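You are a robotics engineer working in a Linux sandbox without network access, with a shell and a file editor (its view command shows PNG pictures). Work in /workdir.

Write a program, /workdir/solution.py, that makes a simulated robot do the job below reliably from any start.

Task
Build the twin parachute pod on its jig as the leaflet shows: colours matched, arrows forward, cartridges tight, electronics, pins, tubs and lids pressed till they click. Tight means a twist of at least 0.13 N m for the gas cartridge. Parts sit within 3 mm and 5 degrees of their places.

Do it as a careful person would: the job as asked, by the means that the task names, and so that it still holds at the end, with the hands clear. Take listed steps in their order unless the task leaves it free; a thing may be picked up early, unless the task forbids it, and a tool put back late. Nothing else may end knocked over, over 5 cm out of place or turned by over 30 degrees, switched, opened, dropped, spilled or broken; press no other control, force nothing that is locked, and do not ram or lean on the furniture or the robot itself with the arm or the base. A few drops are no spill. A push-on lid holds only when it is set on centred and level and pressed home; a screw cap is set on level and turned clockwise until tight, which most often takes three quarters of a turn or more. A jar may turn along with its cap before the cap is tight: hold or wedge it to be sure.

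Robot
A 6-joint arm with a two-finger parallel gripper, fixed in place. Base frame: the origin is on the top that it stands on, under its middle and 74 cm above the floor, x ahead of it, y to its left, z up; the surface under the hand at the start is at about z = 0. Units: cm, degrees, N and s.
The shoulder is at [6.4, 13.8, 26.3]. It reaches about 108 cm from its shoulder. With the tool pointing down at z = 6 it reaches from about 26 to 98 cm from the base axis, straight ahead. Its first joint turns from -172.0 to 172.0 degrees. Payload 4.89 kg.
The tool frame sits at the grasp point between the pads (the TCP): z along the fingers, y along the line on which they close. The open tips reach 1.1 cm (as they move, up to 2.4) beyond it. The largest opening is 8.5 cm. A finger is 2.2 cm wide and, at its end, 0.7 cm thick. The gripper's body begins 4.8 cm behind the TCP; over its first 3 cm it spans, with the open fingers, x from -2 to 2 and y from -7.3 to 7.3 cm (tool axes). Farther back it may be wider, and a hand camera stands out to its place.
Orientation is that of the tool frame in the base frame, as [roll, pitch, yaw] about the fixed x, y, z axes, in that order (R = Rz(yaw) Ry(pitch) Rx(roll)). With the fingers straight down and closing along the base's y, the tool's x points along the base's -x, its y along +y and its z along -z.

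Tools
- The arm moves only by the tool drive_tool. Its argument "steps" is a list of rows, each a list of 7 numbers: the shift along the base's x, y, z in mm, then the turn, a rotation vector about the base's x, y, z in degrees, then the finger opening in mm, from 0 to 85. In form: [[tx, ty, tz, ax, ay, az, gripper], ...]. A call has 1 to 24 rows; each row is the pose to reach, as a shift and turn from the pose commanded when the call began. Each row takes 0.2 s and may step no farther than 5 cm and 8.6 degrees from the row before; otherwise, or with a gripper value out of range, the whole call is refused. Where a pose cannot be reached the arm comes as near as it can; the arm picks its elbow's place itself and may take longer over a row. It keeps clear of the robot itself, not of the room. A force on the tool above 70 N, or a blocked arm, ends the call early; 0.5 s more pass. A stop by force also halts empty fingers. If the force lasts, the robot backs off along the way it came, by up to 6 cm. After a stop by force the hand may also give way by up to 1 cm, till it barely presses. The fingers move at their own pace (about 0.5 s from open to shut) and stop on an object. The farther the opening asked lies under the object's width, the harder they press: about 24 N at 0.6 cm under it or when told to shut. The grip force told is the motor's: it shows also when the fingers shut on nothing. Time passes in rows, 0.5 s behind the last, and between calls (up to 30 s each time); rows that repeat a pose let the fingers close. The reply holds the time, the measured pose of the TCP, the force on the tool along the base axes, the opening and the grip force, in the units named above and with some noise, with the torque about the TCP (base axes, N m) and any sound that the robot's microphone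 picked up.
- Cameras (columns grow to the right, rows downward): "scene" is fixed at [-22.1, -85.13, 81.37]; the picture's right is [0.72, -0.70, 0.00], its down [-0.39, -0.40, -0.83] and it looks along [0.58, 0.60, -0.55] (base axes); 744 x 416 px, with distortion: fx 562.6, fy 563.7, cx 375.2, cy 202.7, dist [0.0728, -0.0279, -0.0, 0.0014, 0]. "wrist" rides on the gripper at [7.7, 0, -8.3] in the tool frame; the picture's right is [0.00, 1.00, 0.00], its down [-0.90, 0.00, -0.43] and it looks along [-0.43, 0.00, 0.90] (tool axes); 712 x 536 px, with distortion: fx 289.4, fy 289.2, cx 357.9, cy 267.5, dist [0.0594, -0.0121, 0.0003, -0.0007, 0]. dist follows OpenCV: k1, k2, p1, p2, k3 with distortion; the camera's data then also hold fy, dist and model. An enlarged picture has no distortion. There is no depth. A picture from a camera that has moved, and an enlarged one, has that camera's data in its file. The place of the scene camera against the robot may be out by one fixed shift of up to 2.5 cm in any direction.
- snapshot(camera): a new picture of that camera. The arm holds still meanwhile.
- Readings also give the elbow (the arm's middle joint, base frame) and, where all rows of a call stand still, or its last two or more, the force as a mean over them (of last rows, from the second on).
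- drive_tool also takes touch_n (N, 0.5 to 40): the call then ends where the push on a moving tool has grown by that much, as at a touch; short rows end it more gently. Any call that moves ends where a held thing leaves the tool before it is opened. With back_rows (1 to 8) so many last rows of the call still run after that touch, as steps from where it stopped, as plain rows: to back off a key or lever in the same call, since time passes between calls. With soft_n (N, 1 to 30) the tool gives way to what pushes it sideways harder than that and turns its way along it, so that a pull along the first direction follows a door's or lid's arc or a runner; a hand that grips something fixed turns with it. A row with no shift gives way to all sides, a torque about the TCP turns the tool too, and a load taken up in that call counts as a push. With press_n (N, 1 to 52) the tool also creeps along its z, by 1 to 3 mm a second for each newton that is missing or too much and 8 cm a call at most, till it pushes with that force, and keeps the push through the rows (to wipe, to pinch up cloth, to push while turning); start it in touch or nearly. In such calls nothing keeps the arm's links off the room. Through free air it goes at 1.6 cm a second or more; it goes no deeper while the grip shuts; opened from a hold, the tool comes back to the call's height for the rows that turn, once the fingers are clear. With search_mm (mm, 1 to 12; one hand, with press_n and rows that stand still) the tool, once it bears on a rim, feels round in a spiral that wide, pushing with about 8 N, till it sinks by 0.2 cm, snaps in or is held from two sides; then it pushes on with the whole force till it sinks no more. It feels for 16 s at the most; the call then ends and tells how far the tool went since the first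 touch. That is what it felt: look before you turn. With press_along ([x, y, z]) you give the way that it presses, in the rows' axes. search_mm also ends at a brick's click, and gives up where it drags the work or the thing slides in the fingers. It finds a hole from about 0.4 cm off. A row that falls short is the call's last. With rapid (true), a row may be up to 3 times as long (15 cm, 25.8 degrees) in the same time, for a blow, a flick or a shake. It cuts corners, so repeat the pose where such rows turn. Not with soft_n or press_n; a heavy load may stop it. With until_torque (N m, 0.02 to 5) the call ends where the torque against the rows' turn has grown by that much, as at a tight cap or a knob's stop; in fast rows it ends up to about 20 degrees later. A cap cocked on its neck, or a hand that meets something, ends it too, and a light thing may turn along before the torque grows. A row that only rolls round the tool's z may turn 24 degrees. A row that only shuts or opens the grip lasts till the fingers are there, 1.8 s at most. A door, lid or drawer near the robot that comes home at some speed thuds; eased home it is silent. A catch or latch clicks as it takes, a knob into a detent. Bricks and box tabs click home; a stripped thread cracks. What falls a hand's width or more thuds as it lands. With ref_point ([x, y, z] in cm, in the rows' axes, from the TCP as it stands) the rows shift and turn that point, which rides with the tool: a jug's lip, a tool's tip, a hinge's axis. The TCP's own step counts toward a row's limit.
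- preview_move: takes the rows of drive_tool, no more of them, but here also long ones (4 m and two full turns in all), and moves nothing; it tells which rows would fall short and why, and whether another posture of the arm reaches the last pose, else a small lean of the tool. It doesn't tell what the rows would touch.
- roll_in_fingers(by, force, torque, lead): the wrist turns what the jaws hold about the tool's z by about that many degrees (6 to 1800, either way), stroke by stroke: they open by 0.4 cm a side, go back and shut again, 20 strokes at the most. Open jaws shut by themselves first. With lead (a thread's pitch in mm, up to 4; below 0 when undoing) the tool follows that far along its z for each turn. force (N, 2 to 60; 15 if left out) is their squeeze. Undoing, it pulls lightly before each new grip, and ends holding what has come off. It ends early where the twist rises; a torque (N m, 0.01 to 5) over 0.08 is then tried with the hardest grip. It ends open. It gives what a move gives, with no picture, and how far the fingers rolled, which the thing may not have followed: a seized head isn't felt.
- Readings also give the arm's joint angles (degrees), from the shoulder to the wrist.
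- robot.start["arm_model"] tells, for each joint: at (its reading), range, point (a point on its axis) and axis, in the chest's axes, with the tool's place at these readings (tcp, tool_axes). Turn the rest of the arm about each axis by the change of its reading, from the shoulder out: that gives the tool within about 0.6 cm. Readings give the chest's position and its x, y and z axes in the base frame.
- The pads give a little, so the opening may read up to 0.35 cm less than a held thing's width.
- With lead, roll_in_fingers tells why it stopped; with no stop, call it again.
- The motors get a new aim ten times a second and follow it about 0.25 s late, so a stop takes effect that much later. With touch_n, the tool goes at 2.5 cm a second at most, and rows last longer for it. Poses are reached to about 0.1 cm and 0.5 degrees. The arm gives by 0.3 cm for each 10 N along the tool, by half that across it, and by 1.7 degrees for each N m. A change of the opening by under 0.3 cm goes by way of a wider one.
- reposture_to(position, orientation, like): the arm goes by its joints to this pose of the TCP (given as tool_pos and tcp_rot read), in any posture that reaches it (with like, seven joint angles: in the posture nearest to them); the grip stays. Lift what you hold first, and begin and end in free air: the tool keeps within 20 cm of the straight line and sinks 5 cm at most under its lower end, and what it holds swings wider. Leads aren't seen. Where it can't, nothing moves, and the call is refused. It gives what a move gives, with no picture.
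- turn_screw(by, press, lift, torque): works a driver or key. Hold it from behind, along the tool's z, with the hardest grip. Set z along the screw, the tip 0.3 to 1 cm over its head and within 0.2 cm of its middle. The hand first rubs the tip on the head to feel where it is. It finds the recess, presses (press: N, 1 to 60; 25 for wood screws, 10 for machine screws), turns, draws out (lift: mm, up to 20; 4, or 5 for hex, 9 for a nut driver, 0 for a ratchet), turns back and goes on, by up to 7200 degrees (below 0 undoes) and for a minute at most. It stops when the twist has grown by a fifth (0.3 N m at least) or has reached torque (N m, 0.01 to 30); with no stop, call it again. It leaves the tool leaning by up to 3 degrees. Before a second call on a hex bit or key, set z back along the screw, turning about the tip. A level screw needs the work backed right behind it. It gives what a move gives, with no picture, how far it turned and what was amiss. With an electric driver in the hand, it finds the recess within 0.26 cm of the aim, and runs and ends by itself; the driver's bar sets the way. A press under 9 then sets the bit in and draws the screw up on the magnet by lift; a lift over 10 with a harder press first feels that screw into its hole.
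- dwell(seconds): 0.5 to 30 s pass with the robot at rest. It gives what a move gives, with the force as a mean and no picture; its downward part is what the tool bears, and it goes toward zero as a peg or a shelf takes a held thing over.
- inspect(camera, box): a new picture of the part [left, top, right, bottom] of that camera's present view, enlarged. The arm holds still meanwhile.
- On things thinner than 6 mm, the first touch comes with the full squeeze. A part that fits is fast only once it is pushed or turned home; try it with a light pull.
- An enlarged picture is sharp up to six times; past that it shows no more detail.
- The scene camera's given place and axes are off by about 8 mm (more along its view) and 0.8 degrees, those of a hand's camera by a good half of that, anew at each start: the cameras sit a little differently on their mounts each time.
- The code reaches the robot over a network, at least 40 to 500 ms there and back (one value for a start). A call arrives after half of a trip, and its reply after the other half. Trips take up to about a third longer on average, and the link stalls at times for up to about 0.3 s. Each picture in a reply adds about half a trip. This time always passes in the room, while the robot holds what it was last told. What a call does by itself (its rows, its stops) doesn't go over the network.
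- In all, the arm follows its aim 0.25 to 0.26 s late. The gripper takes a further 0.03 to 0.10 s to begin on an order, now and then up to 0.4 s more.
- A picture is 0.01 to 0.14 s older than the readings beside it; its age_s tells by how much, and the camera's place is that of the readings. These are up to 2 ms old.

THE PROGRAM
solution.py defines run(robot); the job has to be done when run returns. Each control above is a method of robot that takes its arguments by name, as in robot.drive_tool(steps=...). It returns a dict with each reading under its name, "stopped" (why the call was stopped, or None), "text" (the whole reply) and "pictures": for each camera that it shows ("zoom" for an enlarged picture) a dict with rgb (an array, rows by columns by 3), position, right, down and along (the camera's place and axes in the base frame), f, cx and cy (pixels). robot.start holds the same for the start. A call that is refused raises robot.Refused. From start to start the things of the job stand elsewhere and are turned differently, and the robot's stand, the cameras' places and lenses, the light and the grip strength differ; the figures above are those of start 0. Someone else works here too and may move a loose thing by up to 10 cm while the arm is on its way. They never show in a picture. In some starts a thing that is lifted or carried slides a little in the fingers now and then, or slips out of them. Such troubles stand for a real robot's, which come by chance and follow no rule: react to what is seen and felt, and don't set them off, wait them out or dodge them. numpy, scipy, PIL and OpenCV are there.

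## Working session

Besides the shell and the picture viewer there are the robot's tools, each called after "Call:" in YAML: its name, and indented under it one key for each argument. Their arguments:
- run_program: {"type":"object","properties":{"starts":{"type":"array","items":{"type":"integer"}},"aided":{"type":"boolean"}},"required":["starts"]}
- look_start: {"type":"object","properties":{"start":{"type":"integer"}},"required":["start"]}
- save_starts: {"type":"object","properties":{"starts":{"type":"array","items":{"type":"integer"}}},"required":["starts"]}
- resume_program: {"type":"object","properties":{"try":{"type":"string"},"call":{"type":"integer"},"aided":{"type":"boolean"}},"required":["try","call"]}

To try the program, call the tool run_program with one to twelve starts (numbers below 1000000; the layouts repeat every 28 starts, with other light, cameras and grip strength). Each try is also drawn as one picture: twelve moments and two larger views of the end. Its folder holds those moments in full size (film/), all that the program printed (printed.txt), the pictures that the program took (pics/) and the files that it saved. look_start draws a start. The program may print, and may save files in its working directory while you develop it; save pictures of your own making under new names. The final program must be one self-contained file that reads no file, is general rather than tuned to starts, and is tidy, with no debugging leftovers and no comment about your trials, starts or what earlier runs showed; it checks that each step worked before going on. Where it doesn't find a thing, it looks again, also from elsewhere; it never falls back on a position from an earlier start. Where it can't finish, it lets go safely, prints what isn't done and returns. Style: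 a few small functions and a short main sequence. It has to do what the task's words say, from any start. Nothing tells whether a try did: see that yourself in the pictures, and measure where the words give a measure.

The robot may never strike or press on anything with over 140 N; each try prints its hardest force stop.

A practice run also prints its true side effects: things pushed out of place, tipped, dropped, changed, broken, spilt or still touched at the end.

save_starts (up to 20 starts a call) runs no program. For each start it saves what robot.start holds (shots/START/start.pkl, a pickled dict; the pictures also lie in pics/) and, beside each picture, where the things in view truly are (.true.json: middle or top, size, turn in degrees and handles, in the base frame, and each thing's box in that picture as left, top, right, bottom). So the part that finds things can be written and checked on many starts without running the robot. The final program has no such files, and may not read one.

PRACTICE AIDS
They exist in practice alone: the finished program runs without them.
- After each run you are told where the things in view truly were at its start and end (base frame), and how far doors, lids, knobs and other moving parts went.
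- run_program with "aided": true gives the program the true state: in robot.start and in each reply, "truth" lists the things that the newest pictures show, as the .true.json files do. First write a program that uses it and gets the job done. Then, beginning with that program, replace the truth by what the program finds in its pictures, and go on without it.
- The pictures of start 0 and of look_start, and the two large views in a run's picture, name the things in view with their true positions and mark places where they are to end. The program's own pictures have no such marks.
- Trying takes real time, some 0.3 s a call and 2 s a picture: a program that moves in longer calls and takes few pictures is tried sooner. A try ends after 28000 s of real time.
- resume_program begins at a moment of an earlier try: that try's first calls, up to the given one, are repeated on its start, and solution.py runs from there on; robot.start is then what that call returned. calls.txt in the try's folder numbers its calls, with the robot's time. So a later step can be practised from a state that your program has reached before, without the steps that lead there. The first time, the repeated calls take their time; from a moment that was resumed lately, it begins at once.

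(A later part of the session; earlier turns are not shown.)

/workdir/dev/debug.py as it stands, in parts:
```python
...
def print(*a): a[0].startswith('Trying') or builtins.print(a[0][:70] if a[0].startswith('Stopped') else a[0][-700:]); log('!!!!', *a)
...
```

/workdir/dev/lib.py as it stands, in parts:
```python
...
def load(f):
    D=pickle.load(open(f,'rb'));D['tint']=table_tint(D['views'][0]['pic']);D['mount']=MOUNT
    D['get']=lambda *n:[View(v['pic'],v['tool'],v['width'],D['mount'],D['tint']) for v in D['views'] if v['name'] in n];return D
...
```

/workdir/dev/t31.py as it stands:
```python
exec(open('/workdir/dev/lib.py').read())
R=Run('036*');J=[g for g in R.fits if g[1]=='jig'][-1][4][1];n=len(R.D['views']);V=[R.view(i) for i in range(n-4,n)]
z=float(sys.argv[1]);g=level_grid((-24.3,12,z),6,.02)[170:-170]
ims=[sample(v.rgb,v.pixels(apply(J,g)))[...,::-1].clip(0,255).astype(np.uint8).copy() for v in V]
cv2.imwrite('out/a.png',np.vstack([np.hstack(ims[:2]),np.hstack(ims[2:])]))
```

```bash
cd /workdir && cat src/h_grasp.py src/i_task.py
```

```text
# ---------------------------------------------------------------- choosing a grip

HARDEST = 70                # the most that a grip may cost


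@dataclass
class Grasp:
    frame: np.ndarray       # the tool in the part's frame
    width: float
    seats: bool = False     # whether the part can be fitted with it
    rough: bool = False     # it only serves to take the part out of a tight place
    goal: np.ndarray = None
    final: bool = False     # whether the goal is the part's seat

    @property
    def opening(self):
        return min(8.5, self.width + (.7 if self.rough else 1.2))


def grasps(thing):
    """The ways to grip a thing squarely where it is, with the fingers closing along a level line."""
    kind, upright = thing.kind, lean(thing.place) < 35
    for side, tilt in product(np.arange(kind.sides) * 360 / kind.sides, range(-150, 151, 10)):
        across = (PLATE_GRIP if kind is PLATE else np.eye(4)) @ spin(z=side)
        if abs((thing.place @ across)[2, 1]) > .35 or upright and abs(tilt) > 50:
            continue
        width = PLATE_GRIP_WIDTH if kind is PLATE else np.ptp(kind.points @ across[:3, 1])
        height = kind.tips + pad_depth(spin(y=tilt)) if upright else min(kind.tips + .9, kind.height - .5)
        tool = thing.place @ across @ shift(z=height) @ spin(y=tilt) @ DOWN @ shift(z=.9 - fingertip(width))
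        lowest = apply(thing.place, UP * height)[2] - pad_depth(tool)
        lift = 0 if upright else max(0, thing.points[:, 2].min() + .2 - lowest)
        seats = abs(tilt) <= kind.slant and (upright or height - pad_depth(spin(y=tilt)) > kind.entry)
        yield Grasp(inv(thing.place) @ shift(z=lift) @ tool, width, seats)


def rough_grasps(thing):
    """The ways to grip a thing from above across whatever comes between the pads."""
    low, top = np.percentile(thing.points[:, 2], [0, 100])
    pads = np.array(list(product(np.linspace(-1.1, 1.1, 9), np.arange(-5, 5, .1), (-.1, -.6, -1.1))))
    for turn, aside, share in product(range(0, 360, 15), (0, -.7, .7), (.65, .85)):
        tips = pose((*thing.bulk[:2], top - min(share * (top - low), 4)), UP * turn) @ DOWN @ shift(x=aside)
        held = pads[thing.distances(apply(tips, pads)) < .05, 1]
        if len(held) and np.ptp(held) < 7.5:
            tool = tips @ shift(0, (held.min() + held.max()) / 2, -fingertip(np.ptp(held)))
            yield Grasp(inv(thing.place) @ tool, np.ptp(held), rough=True)


def pad_depth(tool):
    """How far the fingers' lowest corner lies under the middle of the pads' grip."""
    return .9 * abs(tool[2, 2]) + 1.1 * abs(tool[2, 0])


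def stand_off(thing, grasp, gap):
    """The grasp's pose, drawn back till the fingertips are so far from the thing."""
    depth = fingertip(grasp.width) - apply(inv(grasp.frame), thing.kind.points)[:, 2].min()
    return thing.place @ grasp.frame @ shift(z=-min(depth, 5) - gap)


def seat_goals(kind, grasp, seat):
    if seat is not None and grasp.seats:
        for turn in np.arange(kind.sides if kind.repeat < 360 else 1) * 360 / kind.sides:
            yield 0, seat @ spin(z=turn)


def table_goals(thing, grasp, spot):
    """Poses on the table, with a cost: low where a new grip gets farther from them, high where the thing only moves."""
    side = spin(z=90 - heading(grasp.frame[:3, 1]))
    rolls = ({70: 14, 90: 18, 110: 22} if lean(thing.place) > 135 else {0: 8, 90: 20} if thing.kind is PIN
             else {0: 8, 20: 16})
    ways = [(cost, spin(y=sign * roll) @ side) for roll, cost in rolls.items() for sign in {1, -np.sign(roll) or 1}]
    for (cost, attitude), turn in product(ways * (not grasp.rough) + [(30, attitude_of(thing.place))], range(0, 360, 30)):
        yield cost, resting(thing.kind, spin(z=turn) @ attitude, spot)


def with_goal(grasp, goals, kind, things, limit):
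    """The cost of the easiest of these goals and the grip with that goal, if one costs less than the limit."""
    best = None
    for extra, goal in goals:
        if extra < limit:
            way = [shift(z=rise) @ goal @ grasp.frame for rise in (.2 if extra else kind.slack, kind.entry + 4)]
            cost = extra + strain(way, grasp.opening, things)
            if cost < limit and 45 < lean(goal) < 135:
                next_grip = pose(goal[:3, 3] + 2 * UP, UP * heading(goal[:3, 2])) @ spin(y=45) @ DOWN
                cost += min(15, strain([next_grip, next_grip @ shift(z=-8)], 4, things))
            if cost < limit:
                limit, best = cost, replace(grasp, goal=goal, final=not extra)
    return limit, best


def pick_cost(bench, thing, grasp):
    """How awkward it is to take a thing up like this, and more so where that has failed before."""
    tool = thing.place @ grasp.frame
    way = [tool, shift(z=2) @ tool, stand_off(thing, grasp, 1), stand_off(thing, grasp, 6)]
    failures = sum(norm((tool - miss)[:3, 3]) < 1.5 and abs(tool[:3, 1] @ miss[:3, 1]) > .9 for miss in bench.misses)
    return strain(way, grasp.opening, bench.things(thing)) + grasp.width / 4 + 5 * grasp.rough + 6 * failures ** 2


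def is_in_reach(arm, thing, grasp):
    """Asks the robot whether it can take a thing up and put it down like this, with room to feel about and to draw back."""
    home = grasp.goal @ grasp.frame
    around = [shift(x, y, -.3) @ home for x, y in product((-.4, .4), repeat=2)]
    return (arm.reaches([stand_off(thing, grasp, 6), thing.place @ grasp.frame])
            and arm.reaches([shift(z=thing.kind.entry + 3) @ home, *around, unpolar(*polar(home @ shift(z=-4)))]))


def choose_grasp(arm, bench, thing, seat, whim):
    """The easiest grip that takes the thing to its seat, else to a free spot. whim adds chance to the choice."""
    others, spot = bench.things(thing), bench.free_spot(thing)
    options = [*grasps(thing), *(rough_grasps(thing) if thing.kind is not PLATE else ())]
    picks, ways = [(pick_cost(bench, thing, grasp) + whim * RANDOM.random(), grasp) for grasp in options], []
    for cost, grasp in sorted(picks + [(HARDEST, None)], key=first):
        while ways and ways[0][0] <= cost:
            best = ways.pop(0)[1]
            if is_in_reach(arm, thing, best):
                return best
        if not grasp:
            raise Crowded(f'there is no room to grip the {thing.kind.name}')
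        goals = [*seat_goals(thing.kind, grasp, seat), *table_goals(thing, grasp, spot)]
        extra, planned = with_goal(grasp, goals, thing.kind, others, (ways[0][0] + 1 if ways else HARDEST) - cost)
        if planned:
            ways = sorted(ways + [(cost + extra, planned)], key=first)


# ---------------------------------------------------------------- handling a part

def align(thing, former):
    """Of the poses in which the thing looks the same, takes the one nearest to its former pose."""
    twist, step = heading((inv(thing.place) @ former)[:3, 1]) - 90, thing.kind.repeat
    thing.place = thing.place @ spin(z=round(twist / step) * step if step else twist)


def approach(arm, bench, thing, seat, whim):
    """Brings the open hand over a part and measures it from near by. Gives the grip, or None if the part is not as thought."""
    for _ in range(4):
        grasp = choose_grasp(arm, bench, thing, seat, whim)
        arm.opening = 8.5
        travel(arm, bench, stand_off(thing, grasp, 9 if thing.kind is PLATE else 6))
        views, former = [arm.look(thing, 3)], thing.place
        found = recognise(thing, views, 3)
        unmarked = thing.kind.repeat == 360 and facing(found, views) < .55
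        if found.score < (.33 if lean(former) < 2 else .22) or found.place[:3, 2] @ former[:3, 2] < .8 or unmarked:
            return None
        thing.place = found.place
        align(thing, former)
        step, turn = between(former, thing.place)
        if norm(step) > 1.5 or norm(turn) > 32 or pick_cost(bench, thing, grasp) > HARDEST:
            continue
        arm.opening = grasp.opening
        arm.settle(stand_off(thing, grasp, 1.5))
        views.append(arm.look(thing, 1))
        if remeasure(thing, views):
            align(thing, former)
            return grasp
    return None


def pick(arm, bench, thing, grasp):
    """Grips a part and tells whether the fingers closed on it as they should."""
    arm.settle(stand_off(thing, grasp, .5))
    tool = thing.place @ grasp.frame
    arm.feel(tool, pace=.4)
    miss = apply(inv(arm.tool), tool[:3, 3])
    if norm(miss) < .5:
        arm.grip(0)
        if (.5 if grasp.rough else grasp.width - .35) < arm.width < grasp.width + .25:
            arm.load, arm.fastened = Thing(thing.kind, shift(miss[0], 0, miss[2]) @ inv(grasp.frame)), False
            bench.loose.remove(thing)
            return True
    print(f'Trying again: the fingers did not get hold of the {thing.kind.name}.')
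    bench.misses.append(tool)
    arm.opening = grasp.opening
    let_go(arm)
    return False


def unscrew(arm, bench, thing, whim):
    """Grips a cartridge that is on its stud and turns it off the thread. Gives the grip, or None if it is not there."""
    thing.place = bench.seat() @ shift(z=.2)
    grasp = choose_grasp(arm, bench, thing, bench.seat(), whim)
    arm.opening = grasp.opening
    travel(arm, bench, stand_off(thing, grasp, 3))
    if arm.feel(stand_off(thing, grasp, .5)):
        let_go(arm)
    elif pick(arm, bench, thing, grasp):
        for _ in range(3):
            if 'come off' in arm.roll(-720):
                break
        arm.grip(0)
        return grasp
    return None


def take(arm, bench, thing, seat, whim):
    """Gets a part into the hand and gives the grip, or None if that failed."""
    if bench.is_on_stud(thing):
        return unscrew(arm, bench, thing, whim)
    grasp = approach(arm, bench, thing, seat, whim)
    return grasp if grasp and pick(arm, bench, thing, grasp) else None


def slides(kind):
    """How a held part may have slid, the least first: its drop and pivot, and the doubt that is left in both."""
    yield from ((0, 0, .08, .01), (0, 0, .4, .01))
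    ways = product(np.arange(-.7, kind.height - kind.tips, .7), range(-42, 43, 6))
    for drop, pivot in sorted(ways, key=lambda way: abs(way[0]) + abs(way[1]) / 10):
        yield drop, pivot, .4, 4


def check_load(arm):
    """Measures how the part sits in the fingers. Its score tells how well the picture bears that out."""
    load = arm.load
    frame = load.place @ spin(z=heading(load.place[1, :3]) - 90)
    view = arm.look(Thing(load.kind, arm.tool @ load.place), 1.3)
    view.camera = inv(frame) @ arm.mount
    former, pads = load.place, apply(inv(frame), UP * (fingertip(arm.width) - .9))
    twist, load.score = 5 if load.kind.sides == 24 else .5, .35
    for rank, (drop, pivot, play, tilt) in enumerate(slides(load.kind)):
        guess = pose(pads, (0, pivot, 0)) @ pose(-pads - UP * drop) @ inv(frame) @ former
        support, place, _ = fit(load.kind, guess, [view], [play, .05, play, 1.5, tilt, twist], play + .15)
        score = support - .03 * min(rank, 2) - lean(place) / 300
        if score > load.score:
            load.score, load.place = score, frame @ place
        if load.score > (.88 if rank < 8 else .7):
            break
    align(load, former)


def carry(arm, bench, goal, height):
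    """Brings the held part so high over its goal, and gives the tool's pose that has it in the goal."""
    arm.move(unpolar(*polar(shift(z=2) @ arm.tool)))
    check_load(arm)
    travel(arm, bench, shift(z=height) @ goal @ inv(arm.load.place))
    check_load(arm)
    return goal @ inv(arm.load.place)


def let_go(arm):
    arm.load = None
    arm.grip(arm.opening or arm.width + .9)
    with suppress(OutOfReach):
        arm.move(unpolar(*polar(arm.tool @ shift(z=-6))))


def set_down(arm, bench, goal):
    home = carry(arm, bench, goal, 4)
    if not arm.feel(shift(z=.6) @ home, 2.5):
        arm.feel(shift(z=-2) @ home, 2, .1)
    arm.press(2)
    bench.loose.insert(0, settled(arm.load.kind, goal))
    let_go(arm)


# ---------------------------------------------------------------- fitting a part

def sits_well(arm, bench, grasp):
    """Whether the part can be fitted as it is held. A cartridge has to be on the axis that the wrist turns about."""
    kind, place = arm.load.kind, arm.load.place
    if kind is CARTRIDGE and norm(apply(place, [0 * UP, kind.height * UP])[:, :2], axis=1).max() > .22:
        return False
    step, turn = between(grasp.frame, inv(place))
    return (arm.load.score > .45 and norm(step) < np.clip((kind.height - kind.tips) / 2, .6, 1.5) and norm(turn) < 12
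            and strain([shift(z=kind.slack) @ grasp.goal @ inv(place)], grasp.opening, bench.things()) < HARDEST)


def insert(arm, bench, grasp):
    """Lowers the held part into its seat, feeling for it where it catches."""
    kind = arm.load.kind
    for _ in range(3):
        home = carry(arm, bench, grasp.goal, kind.entry + 2.4)
        if not sits_well(arm, bench, grasp):
            raise Setback(f'the {kind.name} has slid too far in the fingers')
        arm.settle(shift(z=kind.entry + .4) @ home)
        arm.feel(shift(z=-.4) @ home, 3)
        for push in (True, True, False):
            if arm.fastened or arm.tool[2, 3] - home[2, 3] < kind.slack:
                return
            if push:
                arm.press(16 if kind.clicks else 8, search_mm=4)
    raise Setback(f'the {kind.name} did not go in')


def click_home(arm):
    """Presses till the part has clicked and stays so when it is let go. A new, higher grip lets a canted part settle."""
    for force in (15, 20, 30, 40):
        if not arm.fastened:
            arm.grip(0)
            arm.press(force)
        arm.grip(arm.width + .9)
        if arm.fastened:
            return
        arm.move(shift(z=.2) @ arm.tool)
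    raise Setback(f'the {arm.load.kind.name} did not click')


def screw(arm):
    """Turns the cartridge down its stud till it is tight."""
    for _ in range(4):
        if 'torque asked' in arm.roll(720, torque=.2):
            return
    raise Setback('the gas cartridge did not come tight')


def tamp(arm, bench, thing):
    """Pushes a parachute down its tub with the shut fingers and tells whether it lies on the piston."""
    top = pose(apply(thing.place, UP * (thing.kind.height + fingertip(0))), UP * heading(-arm.tool[:3, 0])) @ DOWN
    arm.opening = 0
    travel(arm, bench, shift(z=6) @ top)
    touched = arm.feel(shift(z=-.5) @ top, 5)
    if touched and arm.tool[2, 3] - top[2, 3] > .3:
        arm.press(12)
    seated = touched and abs(arm.tool[2, 3] - top[2, 3]) < .35
    arm.move(shift(z=6) @ top)
    return seated


def is_seated(arm, bench, thing):
    """Checks that a part sits in its seat, with a second look from farther off if the first one doubts it."""
    if thing.kind in PARACHUTES.values():
        return tamp(arm, bench, thing)
    arm.grip(8.5)
    doubt = [.3, .3, .5, 2, 2, 2] if thing.kind is PLATE else [.05, .05, .5, .1, .1, 20]
    for reach in (.5, .25):
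        support, place, _ = fit(thing.kind, thing.place, [arm.look(thing, 1)], doubt, reach)
        step, turn = between(thing.place, place)
        if support > .35 and norm(step) < .3 and norm(turn[:2]) < 1.5 and (thing.kind.repeat < 360 or abs(turn[2]) < 4):
            return True
        arm.move(unpolar(*polar(shift(z=4) @ arm.tool)))
    return False


def bring(arm, bench, thing, seat, whim):
    """Fits a part or, without a seat or a grip that suits it, takes it to a free spot. Tells whether it is fitted."""
    try:
        grasp = take(arm, bench, thing, seat, whim)
    except Crowded:
        if seat is None:
            raise
        make_room(arm, bench, thing, whim)
        return False
    if not grasp:
        look_around(arm, bench, thing)
        return False
    if not grasp.final:
        set_down(arm, bench, grasp.goal)
        return False
    insert(arm, bench, grasp)
    if thing.kind is CARTRIDGE:
        screw(arm)
    elif thing.kind.clicks:
        click_home(arm)
    thing.place = grasp.goal
    bench.loose.insert(0, thing)
    let_go(arm)
    return True


# ---------------------------------------------------------------- the job

def recover(arm, bench):
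    """Frees the hand after a setback: sets down what it still holds, and seeks what it has lost."""
    held = arm.load and Thing(arm.load.kind, arm.tool @ arm.load.place)
    if not held:
        if arm.tool[2, 3] < 12:
            let_go(arm)
    elif arm.opening == 0 and arm.width > .5 and not arm.fastened:
        grasp = Grasp(inv(arm.load.place), arm.width)
        goals = table_goals(held, grasp, bench.free_spot(held))
        set_down(arm, bench, with_goal(grasp, goals, held.kind, bench.things(), np.inf)[1].goal)
    else:
        bench.loose.insert(0, held)
        let_go(arm)
        former, held.place = held.place, bench.seat() if bench.is_over_seat(held) else pose(held.middle * [1, 1, 0])
        align(held, former)
        if not (is_home(arm, bench, held) or bench.is_on_stud(held)):
            look_around(arm, bench, held)


def is_home(arm, bench, thing):
    """Whether a part may have got into its seat by itself, so that it must not be pulled at."""
    return apart(thing.place, bench.seat()) < .5 and (arm.fastened or thing.kind in PARACHUTES.values())


def drag_out(arm, bench, thing):
    """Draws a part toward open space, with the shut fingers resting on its top."""
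    others, top, ways = bench.things(thing), np.r_[thing.bulk[:2], thing.points[:, 2].max()], []
    for bearing in range(0, 360, 20):
        pull = apply(spin(z=bearing), (4, 0, 0))
        room = sum(min(1.5, other.distances(thing.points + share * pull).min()) for other in others for share in (.4, 1))
        for slant, turn in product((0, 20, 40), range(0, 360, 90)):
            tool = pose(top, UP * bearing) @ spin(y=slant) @ spin(z=turn) @ DOWN @ shift(z=-fingertip(0))
            ways.append((strain([tool, pose(pull) @ tool], 0, others) - 3 * room + 3 * RANDOM.random(), tool, pull))
    _, tool, pull = min(ways, key=first)
    arm.opening = 0
    travel(arm, bench, shift(z=4) @ tool)
    if arm.feel(shift(z=thing.bulk[2] - top[2]) @ tool, 2, .15):
        arm.drive(line(arm.tool, pose(pull) @ arm.tool, .3), press_n=3, press_along=[0, 0, -1], soft_n=5)
    arm.move(unpolar(*polar(shift(z=4) @ arm.tool)))
    look_around(arm, bench, thing)


def make_room(arm, bench, thing, whim):
    """Moves a near neighbour away from a part that cannot be gripped, or the part away from what hems it in."""
    near = [other for other in bench.loose if other is not thing and other.kind is not PLATE
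            and other.distances(thing.points).min() < 2 + other.kind.height / 2]
    if near and (thing.kind is PLATE or RANDOM.random() < .6):
        bring(arm, bench, RANDOM.choice(near), None, whim)
    else:
        drag_out(arm, bench, thing)


def attempt(arm, bench, kind, whim):
    """One attempt at the next step. It may also end with a part moved aside, set upright or found anew."""
    thing, seat = find(arm, bench, kind), bench.seat()
    for other in bench.loose:
        if kind is PLATE and other is not thing and (abs(apply(inv(seat), other.points)[:, :2]) < [11.8, 7.3]).all(1).any():
            return bring(arm, bench, other, None, whim)
    if is_home(arm, bench, thing) or bring(arm, bench, thing, seat, whim):
        if is_seated(arm, bench, thing) or arm.fastened:
            bench.loose.remove(thing)
            bench.built.append(thing)
            return True
        print(f'Trying again: the {kind.name} is not in its seat.')
        if not bench.is_on_stud(thing):
            look_around(arm, bench, thing)
    return False


def install(arm, bench, kind):
    """Carries out one step of the leaflet, trying anew after a setback."""
    arm.fastened, trouble = False, None
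    for tries in range(20):
        try:
            if trouble:
                recover(arm, bench)
            if isinstance(trouble, Blocked):
                survey(arm, bench)
            trouble = None
            if attempt(arm, bench, kind, tries / 3):
                return
        except Exception as setback:
            print(f'Trying again: {setback}.')
            trouble = setback
    raise Setback(f'the {kind.name} could not be fitted')


def withdraw(arm):
    """Lowers what is still held till it rests, lets go and takes the hand away."""
    with suppress(Setback):
        if arm.load:
            arm.feel(shift(z=-arm.tool[2, 3]) @ arm.tool, 2.5)
    with suppress(Setback):
        let_go(arm)
        arm.move(unpolar(*polar(shift(z=8) @ arm.tool)))


def run(robot):
    arm, bench = Arm(robot), Bench()
    try:
        find_jig(arm, bench)
        study(arm, bench, bench.jig)
        for kind, _ in STEPS:
            install(arm, bench, kind)
            if kind is PLATE:
                study(arm, bench, bench.built[0])
                bench.fixed.append(Thing(CLIPS, bench.built[0].place))
        print('The pod is built.')
    except Exception as reason:
        print(f'Stopped: {reason}. Not fitted: {", ".join(kind.name for kind in bench.wanted())}.')
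    withdraw(arm)
```

```bash
cd /workdir && cat src/e_reach.py src/f_arm.py src/g_bench.py
```

```text
# ---------------------------------------------------------------- reach and clearance

SHOULDER = np.array([6., 0., 26.3])
DOWN = spin(y=180)
FOLD, STRETCH = 15.5, 80.8


def posture(tool):
    """For a pose of the tool: how far the arm is stretched, the wrist's roll, and spheres that cover the arm."""
    out = apply(tool, -24.2 * UP) - SHOULDER
    turn = np.arctan2(out[1], out[0]) - np.arcsin(min(1, 13.4 / norm(out[:2])))
    left = np.array([-np.sin(turn), np.cos(turn), 0])
    link = np.cross(tool[:3, 2], left)
    link /= norm(link)
    span = out - 10 * link - 13.4 * left
    stretch = norm(span)
    along = (stretch ** 2 + 42.5 ** 2 - 39.2 ** 2) / (2 * stretch)
    elbow = (span * along + np.cross(span, left) * np.sqrt(max(0, 42.5 ** 2 - along ** 2))) / stretch
    middles = np.r_[np.linspace(elbow / 2, elbow, 3) + 13.8 * left, np.linspace(elbow, span, 7), [span + 13.4 * left]]
    spheres = np.c_[middles + SHOULDER, [6, 6, 7.5, 7, 6, 6, 6, 6, 6, 6, 6]]
    return stretch * np.sign(span @ np.cross(left, UP)), heading((-link @ tool[:3, 0], link @ tool[:3, 1])), spheres


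def hand_spheres(opening, load=None):
    """Spheres in the tool frame that cover the hand and what it holds."""
    gap, tip = opening / 2, fingertip(opening)
    finger = [(.55, gap + .45, tip - .55, .55), (.4, gap + .7, tip - 1.5, .75), (.4, gap + .7, tip - 2.8, .75),
              (0, gap + 1.4, tip - 5.2, 1.9), (0, 5.3, -7.5, 1.9), (0, 2, -7, 2.2)]
    spheres = sorted({(a * x, b * y, z, radius) for x, y, z, radius in finger for a in (-1, 1) for b in (-1, 1)})
    spheres += [(0, 0, -13, 4.3), (0, 0, -18, 4.3), (0, 0, -24.2, 5.5), (8.3, 0, -9.6, 2.6), (5, 0, -12, 2), (-4, 0, -10, 2)]
    if load:
        ticks = [np.linspace(along.min(), along.max(), 2 + int(np.ptp(along) / 3)) for along in load.kind.points.T]
        spheres += [(*apply(load.place, point), 0) for point in product(*ticks)]
    return np.array(spheres)


def clearances(tools, hand, things):
    """For each pose of the tool, the least distance of hand and arm from each of the things."""
    spheres = np.array([np.r_[np.c_[apply(tool, hand[:, :3]), hand[:, 3]], posture(tool)[2]] for tool in tools])
    gaps = np.full((len(things), *spheres.shape[:2]), 4.)
    for gap, thing in zip(gaps, things):
        near = norm(spheres[..., :3] - thing.middle, axis=2) < thing.kind.size + spheres[..., 3] + 4
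        gap[near] = thing.distances(spheres[near][:, :3]) - spheres[near][:, 3]
    return np.c_[gaps.min(2).T, (spheres[..., 2] - spheres[..., 3]).min(1)]


def strain(tools, opening, things):
    """How awkward this series of poses is; infinite where the arm cannot take one of them."""
    stretch, roll = np.array([posture(tool)[:2] for tool in tools]).T
    slant = 180 - lean(tools[0])
    if stretch.max() > STRETCH or stretch.min() < FOLD or abs(roll).max() > 165 or slant > 62:
        return np.inf
    gaps = clearances(tools, hand_spheres(opening), things).min(0)
    crowding = (2 * ramp(gaps, 1.5, 0) ** 2 + 250 * np.maximum(0, -gaps)).sum()
    limits = ramp(stretch.max(), STRETCH - 2, STRETCH) + ramp(stretch.min(), FOLD + 3, FOLD) + (abs(roll).max() / 160) ** 4
    return crowding + limits + (slant / 25) ** 2


def polar(tool):
    """A pose as radius, bearing and height from the shoulder, and the hand's lean and twist against that bearing."""
    out = tool[:3, 3] - SHOULDER
    local = spin(z=-heading(out)) @ tool
    slant = swing(-UP, local[:3, 2])
    twist, roll = heading(-(pose(turn=-slant) @ local)[:3, 0]), posture(tool)[1]
    return np.array([norm(out[:2]), heading(out), out[2], *slant[:2], wrap(twist + roll) - roll])


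def unpolar(radius, bearing, height, slant_x, slant_y, twist):
    """The pose with these polar values, moved along the radius as far as the arm's reach demands."""
    for _ in range(12):
        tool = pose(SHOULDER, UP * bearing) @ pose((radius, 0, height), (slant_x, slant_y, 0)) @ spin(z=twist) @ DOWN
        stretch = posture(tool)[0]
        if FOLD - .3 <= stretch <= STRETCH + .3:
            break
        radius += min(3, np.clip(stretch, FOLD, STRETCH) - stretch)
    return tool


def sweep(start, end):
    """Poses from one set of polar values to another, one row apart."""
    change = end - start
    length = norm([change[0], np.radians(change[1]) * max(start[0], end[0]), change[2]])
    turn = norm(change[3:5]) + abs(change[1] + change[5]) + abs(change[1]) * max(norm(start[3:5]), norm(end[3:5])) / 57
    return [unpolar(*values) for values in np.linspace(start, end, int(max(length / 3.8, turn / 7.2)) + 2)]


def route(start, goal, hand, things, floor):
    """The lowest clear way up and across, with the tool no lower than floor while it crosses, and the way down."""
    begin, end = polar(start), polar(goal)
    best, least = None, np.inf
    for rise, detour in sorted(product(range(0, 37, 3), (0, -12, 12, -24, 24)), key=lambda way: way[0] + abs(way[1]) / 3):
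        cost = rise + abs(detour) / 3
        if cost >= least:
            break
        level = max(floor, min(start[2, 3], goal[2, 3])) + rise - SHOULDER[2]
        up, over = (np.r_[at[:2], max(at[2], level), at[3:]] for at in (begin, end))
        middle = (up + over) / 2 + [detour, 0, 0, 0, 0, 0]
        across = sweep(up, middle) + sweep(middle, over)[1:]
        cost += 40 * max(0, 2 - clearances(across, hand, things).min())
        if cost < least:
            best, least = (sweep(begin, up)[1:] + across, sweep(over, end)), cost
    return best


# ---------------------------------------------------------------- the arm

WARY = 6                    # the force that ends a move among things


class Setback(Exception):
    """Something went wrong that a new attempt may mend."""


class OutOfReach(Setback):
    """The arm fell short of a pose."""


class Blocked(Setback):
    """The hand met something where nothing was known to be."""


class Crowded(Setback):
    """A part cannot be gripped where it is."""


class Arm:
    """The robot's controls, in poses."""

    def __init__(self, robot):
        self.robot, self.opening = robot, 8.5
        self.mount, self.tint = MOUNT, None
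        self.load = None        # the held thing, with its place in the tool frame
        self.fastened = False
        self.note(robot.start)

    def note(self, reply):
        """Takes in a reply and gives why the call was stopped."""
        turn = Rotation.from_euler('xyz', reply['tcp_rot'], degrees=True).as_rotvec(degrees=True)
        self.tool, self.width = pose(reply['tool_pos'], turn), reply['gripper_width']
        for sound in re.findall('snap|click|pop', str(reply.get('heard'))):
            self.fastened = sound != 'pop'
        stopped = reply['stopped'] or ''
        if self.load and self.opening == 0 and ('left the tool' in stopped or self.width < .5):
            raise Setback(f'the {self.load.kind.name} left the fingers')
        if 'out of reach' in reply['text']:
            raise OutOfReach('a pose was out of reach')
        return stopped

    def rows(self, poses):
        steps, turns = np.array([between(self.tool, goal) for goal in poses]).transpose(1, 0, 2)
        for before, turn in zip(turns, turns[1:]):
            if norm(turn - before) > 180:
                turn *= 1 - 360 / norm(turn)
        return np.c_[10 * steps, turns * (norm(turns, axis=1).max() > .5), [10 * self.opening] * len(poses)].tolist()

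    def reaches(self, poses):
        """Whether the robot says that it can take these poses."""
        way = [unpolar(*values) for values in np.linspace(polar(self.tool), polar(poses[0]), 6)[1:-1]]
        short = self.robot.preview_move(steps=self.rows(way + poses))['text'].split('(')[0]
        return all(int(row) <= len(way) for row in re.findall(r'\d+', short))

    def drive(self, poses, **options):
        for begin in range(0, len(poses), 24):
            stopped = self.note(self.robot.drive_tool(steps=self.rows(poses[begin:begin + 24]), **options))
            if stopped:
                return stopped
        return ''

    def follow(self, poses, **options):
        """Moves through free air. Where that ends early, backs off the way it came."""
        way = [self.tool]
        for goal in poses:
            way += line(way[-1], goal, 4.6)
        try:
            if self.drive(way[1:] + way[-1:] * 2, **options):
                raise Blocked('the hand met something on its way')
        except (OutOfReach, Blocked):
            passed = np.argmin([norm(place - self.tool) for place in way])
            self.drive(line(self.tool, way[max(0, passed - 2)], 2))
            raise

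    def move(self, goal, **options):
        self.follow(line(self.tool, goal, 1.5), **options)

    def settle(self, goal):
        """Moves warily and exactly to a pose close to things."""
        for _ in range(3):
            self.move(goal, touch_n=WARY)
            if apart(self.tool, goal) < .07:
                break

    def feel(self, goal, force=4, pace=.3):
        """Moves gently toward a pose and tells whether it touched something on the way."""
        return bool(self.drive(line(self.tool, goal, pace) + [goal], touch_n=force))

    def press(self, force, **options):
        """Pushes down with this force and eases off again."""
        for push, how in ((force, options), (1, {})):
            self.drive([self.tool] * 6, press_n=push, press_along=[0, 0, -1], **(how or {'soft_n': 1}))

    def roll(self, angle, **options):
        """Turns what is between the fingers along a cartridge's thread."""
        reply = self.robot.roll_in_fingers(by=angle, lead=1.25 * np.sign(angle), **options)
        self.opening = reply['gripper_width']
        return self.note(reply)

    def grip(self, opening):
        self.opening = min(8.5, opening)
        self.drive([self.tool] * 3)

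    def look(self, thing=None, margin=0.):
        """A view of the hand camera: all of it, or enlarged around a thing."""
        if thing:
            seen = apply(inv(self.tool @ self.mount), thing.points)
            pixels = 289.3 * seen[:, :2] / np.maximum(seen[:, 2:], 2) + [358, 267.5]
            spread = np.ptp(pixels, axis=0) * .55 + 289.3 * margin / seen[:, 2].mean()
            half = np.clip(max(spread * [.75, 1]), 45, 265) * np.array([4 / 3, 1])
            middle = np.clip((pixels.min(0) + pixels.max(0)) / 2, half, [711, 535] - half)
            reply = self.robot.inspect(camera='wrist', box=np.r_[middle - half, middle + half].astype(int).tolist())
        else:
            reply = self.robot.snapshot(camera='wrist')
        picture = reply['pictures']['zoom' if thing else 'wrist']
        self.tint = self.tint or table_tint(picture)
        return View(picture, self.tool, self.width, self.mount, self.tint)


# ---------------------------------------------------------------- the bench

class Bench:
    """What is known of the work place."""

    def __init__(self):
        self.jig = self.leaflet = None
        self.fixed = [Thing(STAND, np.eye(4))]
        self.built, self.loose = [], []
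        self.misses = []        # poses of the tool in which a grip has failed

    def things(self, without=None):
        return [thing for thing in self.fixed + self.built + self.loose + [self.leaflet] if thing not in (None, without)]

    def seat(self):
        """The pose in which the next part belongs."""
        return (self.built[0].place if self.built else self.jig.place @ shift(z=2.3)) @ pose(STEPS[len(self.built)][1])

    def is_over_seat(self, thing):
        return apart(pose(thing.middle), self.seat()) < 2.7

    def is_on_stud(self, thing):
        return thing.kind is CARTRIDGE is self.wanted()[0] and apart(pose(thing.middle), self.seat()) < .5

    def wanted(self):
        return [kind for kind, _ in STEPS[len(self.built):]]

    def floor(self, spot):
        """The height of what a thing at this spot would rest on."""
        x, y, _ = apply(inv(self.jig.place), (*spot[:2], 0))
        return 2.2 if abs(x) < 11 and abs(y) < 6.4 else .6 if abs(x) < 12 and abs(y + 1) < 8.5 else 0

    def is_loose(self, thing, wary=False):
        """Whether a find is a part of its own, and not another look of a known thing or a picture on the leaflet."""
        alike = [other for other in self.loose + self.built
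                 if thing.kind.colours[0] in other.kind.colours or wary and other in self.loose]
        printed = (abs(apply(inv(self.leaflet.place), thing.middle)[:2]) < [21, 8]).all()
        return not (printed or any(other.mimics(thing) for other in alike))

    def free_spot(self, thing):
        """A bare place on the table, in easy reach and away from its edge, to set a thing down on."""
        local = level_grid((0, 0, 0), 32, 2).reshape(-1, 3)
        grid = apply(self.jig.place, local)
        room = np.min([((apply(inv(other.place), grid) @ FACES[:-2:3].T)[:, None] - other.kind.bounds[:, :-2:3]).max(2).min(1)
                       if lean(other.place) < 20 else norm(grid - other.middle, axis=1) - other.kind.size
                       for other in self.things(thing)] + [local[:, 1] + 35], 0)
        merit = (5 * np.minimum(room - thing.kind.size, 7) - abs(norm((grid - SHOULDER)[:, :2], axis=1) - 60) / 2
                 - norm(local, axis=1) / 2 - norm(grid - thing.middle, axis=1) / 10)
        ranked = grid[np.argsort(-merit - RANDOM.random(len(grid)))]
        handy = (spot for spot in ranked
                 if strain([pose(spot, UP * heading(spot - SHOULDER)) @ shift(0, -12, 10) @ DOWN], 8.5, self.fixed[:1]) < 1)
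        return next(handy, ranked[0])


def travel(arm, bench, goal):
    """Takes the hand, and what it holds, to a pose by a way that clears everything known, and comes down warily."""
    hand = hand_spheres(arm.width if arm.load else max(arm.opening, arm.width), arm.load)
    hang = max(tool[2, 3] - apply(tool, hand[:, :3])[:, 2].min() for tool in (arm.tool, goal))
    across, down = route(arm.tool, goal, hand, bench.things(), hang + (5.5 if arm.load else 12))
    arm.follow(across)
    if norm(down[-1] - across[-1]) > .05:
        arm.follow(down, touch_n=WARY)


def take_station(arm, bench, poses):
    """Travels to the first of these poses that is easy for the arm, and tells whether there is one."""
    costs = [strain([tool], 8.5, bench.things()) + rank / 2 for rank, tool in enumerate(poses)]
    for rank in np.argsort(costs):
        if costs[rank] < 12 and arm.reaches([poses[rank]]):
            arm.opening = 8.5
            with suppress(OutOfReach):
                travel(arm, bench, poses[rank])
                return True
    return False


def look_down_on(arm, bench, target, height):
    out = np.r_[target[:2], 0] - SHOULDER
    radius = np.clip(norm(out[:2]), 42, 68)
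    pitch = 5 + np.degrees(np.arctan2(radius - norm(out[:2]), height))
    take_station(arm, bench, [pose(SHOULDER, UP * (heading(out) + aside))
                              @ pose((radius + farther, 0, height - SHOULDER[2]), (0, pitch, 0)) @ DOWN @ pose(-MOUNT[:3, 3])
                              for aside, farther in product((0, 12, -12, 24), (0, 8, -8, 16))])
    return arm.look()


def circle(arm, bench, thing, stations, margin):
    """Enlarged views of a thing. A station is the hand's turn, slant, offset to the side and distance."""
    views = []
    for turn, slant, side, distance in stations:
        frame = pose(thing.middle, UP * (heading(thing.middle - SHOULDER) - 12))
        poses = [frame @ spin(y=inward) @ spin(z=turn) @ spin(y=slant * share) @ shift(0, side, distance + farther) @ DOWN
                 for inward, share, farther in product((0, -20, 20, -40), (1, .3), (0, 7))]
        if take_station(arm, bench, poses):
            views.append(arm.look(thing, margin))
    return views or [arm.look()]


def find_jig(arm, bench):
    """Looks for the jig from above, first where the scene camera points, and places the bench's furniture by it."""
    scene = arm.robot.start['pictures']['scene']
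    eye, along = np.array(scene['position']), np.array(scene['along'])
    bearing = heading(eye - along * eye[2] / along[2] - SHOULDER)
    start = polar(arm.tool)
    arm.drive(sweep(start, start + [0, np.clip(bearing - start[1], -4, 4), 37 - arm.tool[2, 3], 0, 0, 0]))
    for aside, radius in ((0, 54), (20, 64), (-20, 44), (55, 54), (-55, 54)):
        arm.tint = None
        view = look_down_on(arm, bench, apply(pose(SHOULDER, UP * max(bearing + aside, -85)), (radius, 0, 0)), 62)
        foot = view.camera[:3, 3] * [1, 1, 0]
        score, place = match(JIG, [view], [pose(foot, UP * turn) for turn in range(0, 360, 5)], 40)
        support, place, _ = fit(JIG, place, [view], [1, 1, .01, .01, .01, 5], 1.2)
        if score > .5 and support > .4:
            bench.jig = Thing(JIG, place)
            bench.fixed += [bench.jig] + [Thing(kind, place) for kind in FURNITURE]
            return
    raise Setback('the jig was not found')


def study(arm, bench, thing):
    """Looks at the jig, or the plate on it, from all sides. This gives its exact place and how the camera sits on the hand."""
    for _ in range(3):
        views = circle(arm, bench, thing, ((-130, 10, 9, 18), (-100, -18, -9, 26), (-10, 5, -8, 15),
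                                           (10, -5, 8, 30), (100, 18, 9, 24), (130, -10, -9, 17)), 1.5)
        for reach in (1.7, .7, .25):
            support, thing.place, error = fit(thing.kind, thing.place, views, [1, 1, .003, .01, .01, 2], reach, calibrate=True)
            arm.mount = arm.mount @ error
        if support > .35:
            return
    raise Setback(f'the {thing.kind.name} could not be measured')


def survey(arm, bench):
    """Looks over the whole bench for the leaflet and the parts that are still wanted."""
    jig = bench.jig.place
    views = [look_down_on(arm, bench, apply(jig, (x, y, 0)) + RANDOM.uniform(-4, 4, 3), 54)
             for x, y in ((-28, 16), (-28, -16), (2, -16), (32, -16), (32, 16), (2, 16))]
    place = match(LEAFLET, views, [jig @ pose((0, 30, 0), UP * turn) for turn in range(-24, 25, 4)], 25)[1]
    bench.leaflet = Thing(LEAFLET, fit(LEAFLET, place, views, [3, 3, .01, .01, .01, 5], 2.5)[1])
    bench.loose, wanted = [], bench.wanted()
    for thing in detect(wanted, views, jig[:3, 3], 60, 8, bench.floor):
        if thing.kind in wanted and thing.score > .18 and bench.is_loose(thing, wary=thing.score < .4):
            bench.loose.append(thing)
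            wanted.remove(thing.kind)


def examine(arm, bench, guess):
    """Looks at a part from all sides to tell how it lies and what it rests on."""
    views = circle(arm, bench, guess, [(turn, -20, 0, 13) for turn in (-135, -45, 45, 135)], 4)
    tops = [other.points[:, 2].max() for other in bench.built + bench.loose
            if apart(other.place, pose(guess.middle)) < other.kind.radius + guess.kind.size]
    return make_out(guess.kind, views, guess.middle[:2], np.arange(0, max(tops + [2]) + .5, guess.kind.size / 8 + .55))


def look_around(arm, bench, thing):
    """Seeks a part near the place where it was thought to be, and forgets it if it is not there."""
    bench.loose.remove(thing)
    views = [look_down_on(arm, bench, thing.middle + RANDOM.uniform(-6, 6, 3), height) for height in (34, 42)]
    guesses = filter(bench.is_loose, detect([thing.kind], views, thing.middle * [1, 1, 0], 24, 6, bench.floor))
    for guess in sorted([*guesses][:2] + [replace(thing, score=.25)], key=sureness, reverse=True):
        found = examine(arm, bench, guess)
        if found.score > .27 and bench.is_loose(found) or found.score > .45 and bench.is_over_seat(found):
            bench.loose.insert(0, found)
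            return


def find(arm, bench, kind):
    """A loose part of this kind. One that had been lost, or that does not stand upright, gets a closer look."""
    if kind not in [thing.kind for thing in bench.loose]:
        survey(arm, bench)
        for thing in bench.loose[::-1]:
            if lean(thing.place) > 35 or thing.kind is kind and bench.built:
                look_around(arm, bench, thing)
    for thing in bench.loose:
        if thing.kind is kind:
            return thing
    raise Setback(f'no {kind.name} was found')
```

```bash
cd /workdir && cat src/d_finding.py; cat dev/holder.py dev/pins.py mkx.sh; python3 dev/t31.py 2.3
```

```text
# ---------------------------------------------------------------- finding things

def resting(kind, attitude, at):
    """The pose in which a thing, turned like this, rests with its middle over that point."""
    points = apply(attitude, kind.points - kind.middle)
    return pose(at - UP * points[:, 2].min()) @ attitude @ pose(-kind.middle)


def settled(kind, place):
    """The thing that is let go in this pose, once it has tipped onto its end or its side on the table."""
    axis = place[:3, 2]
    rest = axis * UP if abs(axis[2]) > .8 else axis * [1, 1, 0]
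    return Thing(kind, resting(kind, pose(turn=swing(axis, rest)) @ attitude_of(place), apply(place, kind.middle) * [1, 1, 0]))


def attitudes(kind, anyhow=False):
    """The ways a thing can stand or lie (anyhow: also upside down or leaning), each with its turns about the vertical."""
    tips = [(0, 0), (0, 90)] + [(90, 0)] * (kind is TRIGGER) + [(0, 76)] * (kind is PIN)
    tips += [(180, 0), (25, 0), (0, 25), (0, 55), (0, 125), (0, 155)] * anyhow
    for x, y in tips[:1] if kind is PLATE else tips:
        yield spin(x, y), np.arange(0, 360 if y else kind.repeat or 1, 15)


def best_match(kind, attitude, turns, at, views, reach):
    return match(kind, views, [resting(kind, spin(z=turn) @ attitude, at) for turn in turns], reach)


def confirm(kind, score, place, views, tilt):
    """The thing that a match stands for, fitted to the edges and scored by both."""
    thing = Thing(kind, place)
    for span in (max(.45, kind.size / 6.5), .4):
        thing.score = score * (.3 + .7 * refine(thing, views, span, tilt))
    return thing


def refine(thing, views, reach, tilt=.1):
    """Fits a thing's pose to the views and gives the share of its contours that agree."""
    spread = max(reach, .5)
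    support, thing.place, _ = fit(thing.kind, thing.place, views, [spread] * 3 + [tilt, tilt, 10], reach)
    return support


def remeasure(thing, views):
    """Fits a thing to all views or, if it has moved between them, to the last. Tells whether that one still shows it."""
    tilt = 3 if thing.kind is PLATE else np.clip(lean(thing.place) - 2, .1, 2)
    lately = Thing(thing.kind, thing.place)
    support = refine(lately, views[-1:], .5, tilt)
    if refine(thing, views, .3, tilt) < support - .12:
        thing.place = lately.place
    return support > .35


def best_views(views, thing):
    """Up to three views that show most of a thing, the nearest ones."""
    points = apply(thing.place, thing.kind.points[::7] * 1.2)
    shown = [sample(view.open, view.pixels(points)[None]).mean() for view in views]
    views = [view for view, share in zip(views, shown) if share >= .85 * max(shown)]
    return sorted(views, key=lambda view: norm(view.camera[:3, 3] - thing.middle))[:3]


def recognise(guess, views, reach):
    """The likeliest pose of a thing that rests within reach of a guess, at its height. The guess's attitude is favoured."""
    kind, best = guess.kind, Thing(guess.kind, guess.place)
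    at = np.r_[guess.middle[:2], max(0, guess.points[:, 2].min())]
    known = [(attitude_of(guess.place), range(-30, 31, 10))] if lean(guess.place) > 2 else []
    for rank, (attitude, turns) in enumerate([*known, *attitudes(kind)]):
        score, place = best_match(kind, attitude, turns, at, views, reach)
        if score > .25:
            tilt = 6 if kind is PLATE else np.clip(lean(place), .1, 2)
            best = max(best, confirm(kind, score * (.8 if rank else 1), place, views, tilt), key=sureness)
        if score < .12 or best.score > .6:
            break
    return best


def marked(kind, place, views):
    """How well the views show the marks on a thing's ends where this pose has them; middling if all face away."""
    scores = []
    for z, outward in ((0, -1), (kind.height, 1)):
        marks = [np.int32(points[:, :2] / .04 + 50.5) for _, points in kind.marks if points[0, 2] == z]
        stencil = cv2.fillPoly(np.zeros((101, 101), np.uint8), marks, 1)
        x, y, width, depth = cv2.boundingRect(stencil)
        inner, outer = (np.s_[y - rim:y + depth + rim, x - rim:x + width + rim] for rim in (3, 8))
        for view in views:
            eye = apply(inv(place), view.camera[:3, 3]) - UP * z
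            if marks and eye[2] * outward > .3 * norm(eye):
                face = np.log(sample(view.rgb, view.pixels(apply(place, level_grid(UP * z, 2, .04)))).mean(2) + 8)
                scores.append(abs(cv2.matchTemplate(face[outer], np.float32(stencil[inner]), cv2.TM_CCOEFF_NORMED)).max())
    return np.mean(scores or .6)


def facing(thing, views):
    """Turns a thing about its own axis till its marks agree best with the views, and gives how well they do."""
    step = 180 if thing.kind.sides == 4 else 360 / thing.kind.sides
    places = [thing.place @ spin(z=turn) for turn in np.arange(0, thing.kind.repeat or 1, step)]
    score, thing.place = max(((marked(thing.kind, place, views), place) for place in places), key=first)
    return score


def make_out(kind, views, spot, heights):
    """The pose of a thing that may lie anyhow over a spot. Of two ways up with one outline, the marks decide."""
    matches = [best_match(kind, attitude, turns, np.r_[spot, height], views, 3)
               for attitude, turns in attitudes(kind, anyhow=True) for height in heights]
    best = max((confirm(kind, *found, views, 15) for found in sorted(matches, key=first)[-10:]), key=sureness)
    twins = [Thing(kind, best.place @ pose(kind.middle, (roll, 0, 0)) @ pose(-kind.middle), best.score)
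             for roll in range(0, 360, {BATTERY: 90, PLATE: 360}.get(kind, 180))]
    thing = max(twins, key=lambda twin: refine(twin, views, .45, 10) + 2 * facing(twin, views) - lean(twin.place) / 4000)
    refine(thing, views, .3, 10)
    if lean(thing.place) < 2:
        thing.place = pose(thing.place[:3, 3], UP * heading(thing.place[:3, 0]))
    return thing


def detect(kinds, views, centre, reach, count, floor):
    """The things of these kinds that the views show around a point: the plate, then the surest first."""
    guesses = [Thing(kind, shift(*spot, floor(spot)))
               for kind in dict.fromkeys(kinds) for spot in spots(kind, views, centre, reach, count)]
    found = [recognise(guess, best_views(views, guess), .7 * guess.kind.radius + 1.5) for guess in guesses]
    return sorted(found, key=lambda thing: -thing.score * (3 if thing.kind is PLATE else 1))




# ================= look at the holder (development only)
def install(arm, bench, kind):
    t = Thing(Kind('h', (), [(None, slab(8.4, 2.6, 0, 0, 1.8))]), bench.jig.place @ shift(-24.3, 12))
    bench.leaflet = Thing(LEAFLET, bench.jig.place @ shift(0, 30))
    circle(arm, bench, t, [(turn, -20, 0, 13) for turn in (-135, -45, 45, 135)], 2)
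    raise Setback('end of test')


# ================= pin set-down test (development only)
def install(arm, bench, kind):
    for k in range(8):
        try: bring(arm, bench, find(arm, bench, PIN), None, 1)
        except Setback as s: log('!!!!', s); recover(arm, bench)
    raise Setback('end of test')
#!/bin/sh
cd /workdir; cat src/[a-z]_*.py $1 dev/debug.py > solution.py
```

View /workdir/out/a.png

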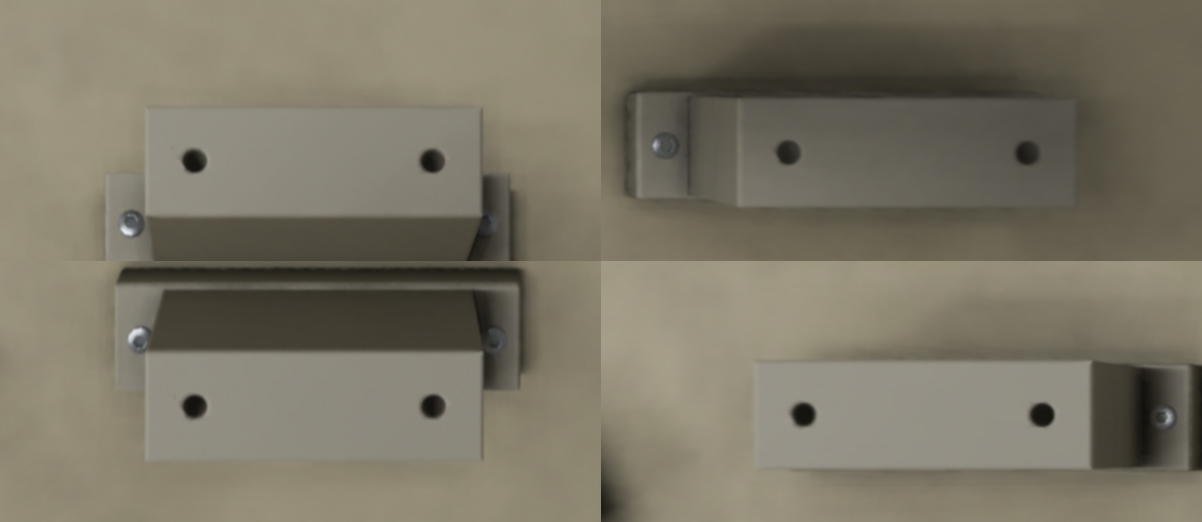

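```bash
cd /workdir && ls shots | head -40; python3 - <<'E'
import json,glob
for s in (0,1,3):
    for f in sorted(glob.glob(f'shots/{s}/pics/*scene*.true.json')):
        d=json.load(open(f))
        L=d if isinstance(d,list) else d.get('things',d)
        for t in L:
            if 'pin' in t['name'] or 'jig' in t['name']: print(s,t)
E
```

```text
0
1
10
11
12
13
14
15
16
17
18
19
2
20
21
22
23
24
25
26
27
3
4
5
6
7
8
9
0 {'name': 'red safety pin', 'centre': [22.3, -15.6, 2.3], 'size': [1.6, 1.6, 3.6], 'yaw': -5.0, 'tilt': 0, 'foot_top_z': [0.5, 4.1], 'box': [293, 304, 301, 320]}
0 {'name': 'red safety pin', 'centre': [39.5, 5.6, 1.8], 'size': [1.6, 1.6, 3.6], 'yaw': 74.0, 'tilt': 0, 'foot_top_z': [0.0, 3.6], 'box': [298, 224, 306, 238]}
1 {'name': 'red safety pin', 'centre': [45.9, 18.0, 1.8], 'size': [1.6, 1.6, 3.6], 'yaw': 98.0, 'tilt': 0, 'foot_top_z': [0.0, 3.6], 'box': [350, 157, 356, 167]}
1 {'name': 'red safety pin', 'centre': [73.0, -18.0, 2.4], 'size': [1.6, 1.6, 3.6], 'yaw': -71.0, 'tilt': 0, 'foot_top_z': [0.6, 4.2], 'box': [479, 238, 489, 249]}
3 {'name': 'red safety pin', 'centre': [30.4, -18.3, 1.8], 'size': [1.6, 1.6, 3.6], 'yaw': -27.0, 'tilt': 0, 'foot_top_z': [0.0, 3.6], 'box': [326, 115, 332, 127]}
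3 {'name': 'red safety pin', 'centre': [33.6, -32.3, 1.8], 'size': [1.6, 1.6, 3.6], 'yaw': -46.0, 'tilt': 0, 'foot_top_z': [0.0, 3.6], 'box': [354, 142, 361, 155]}
```

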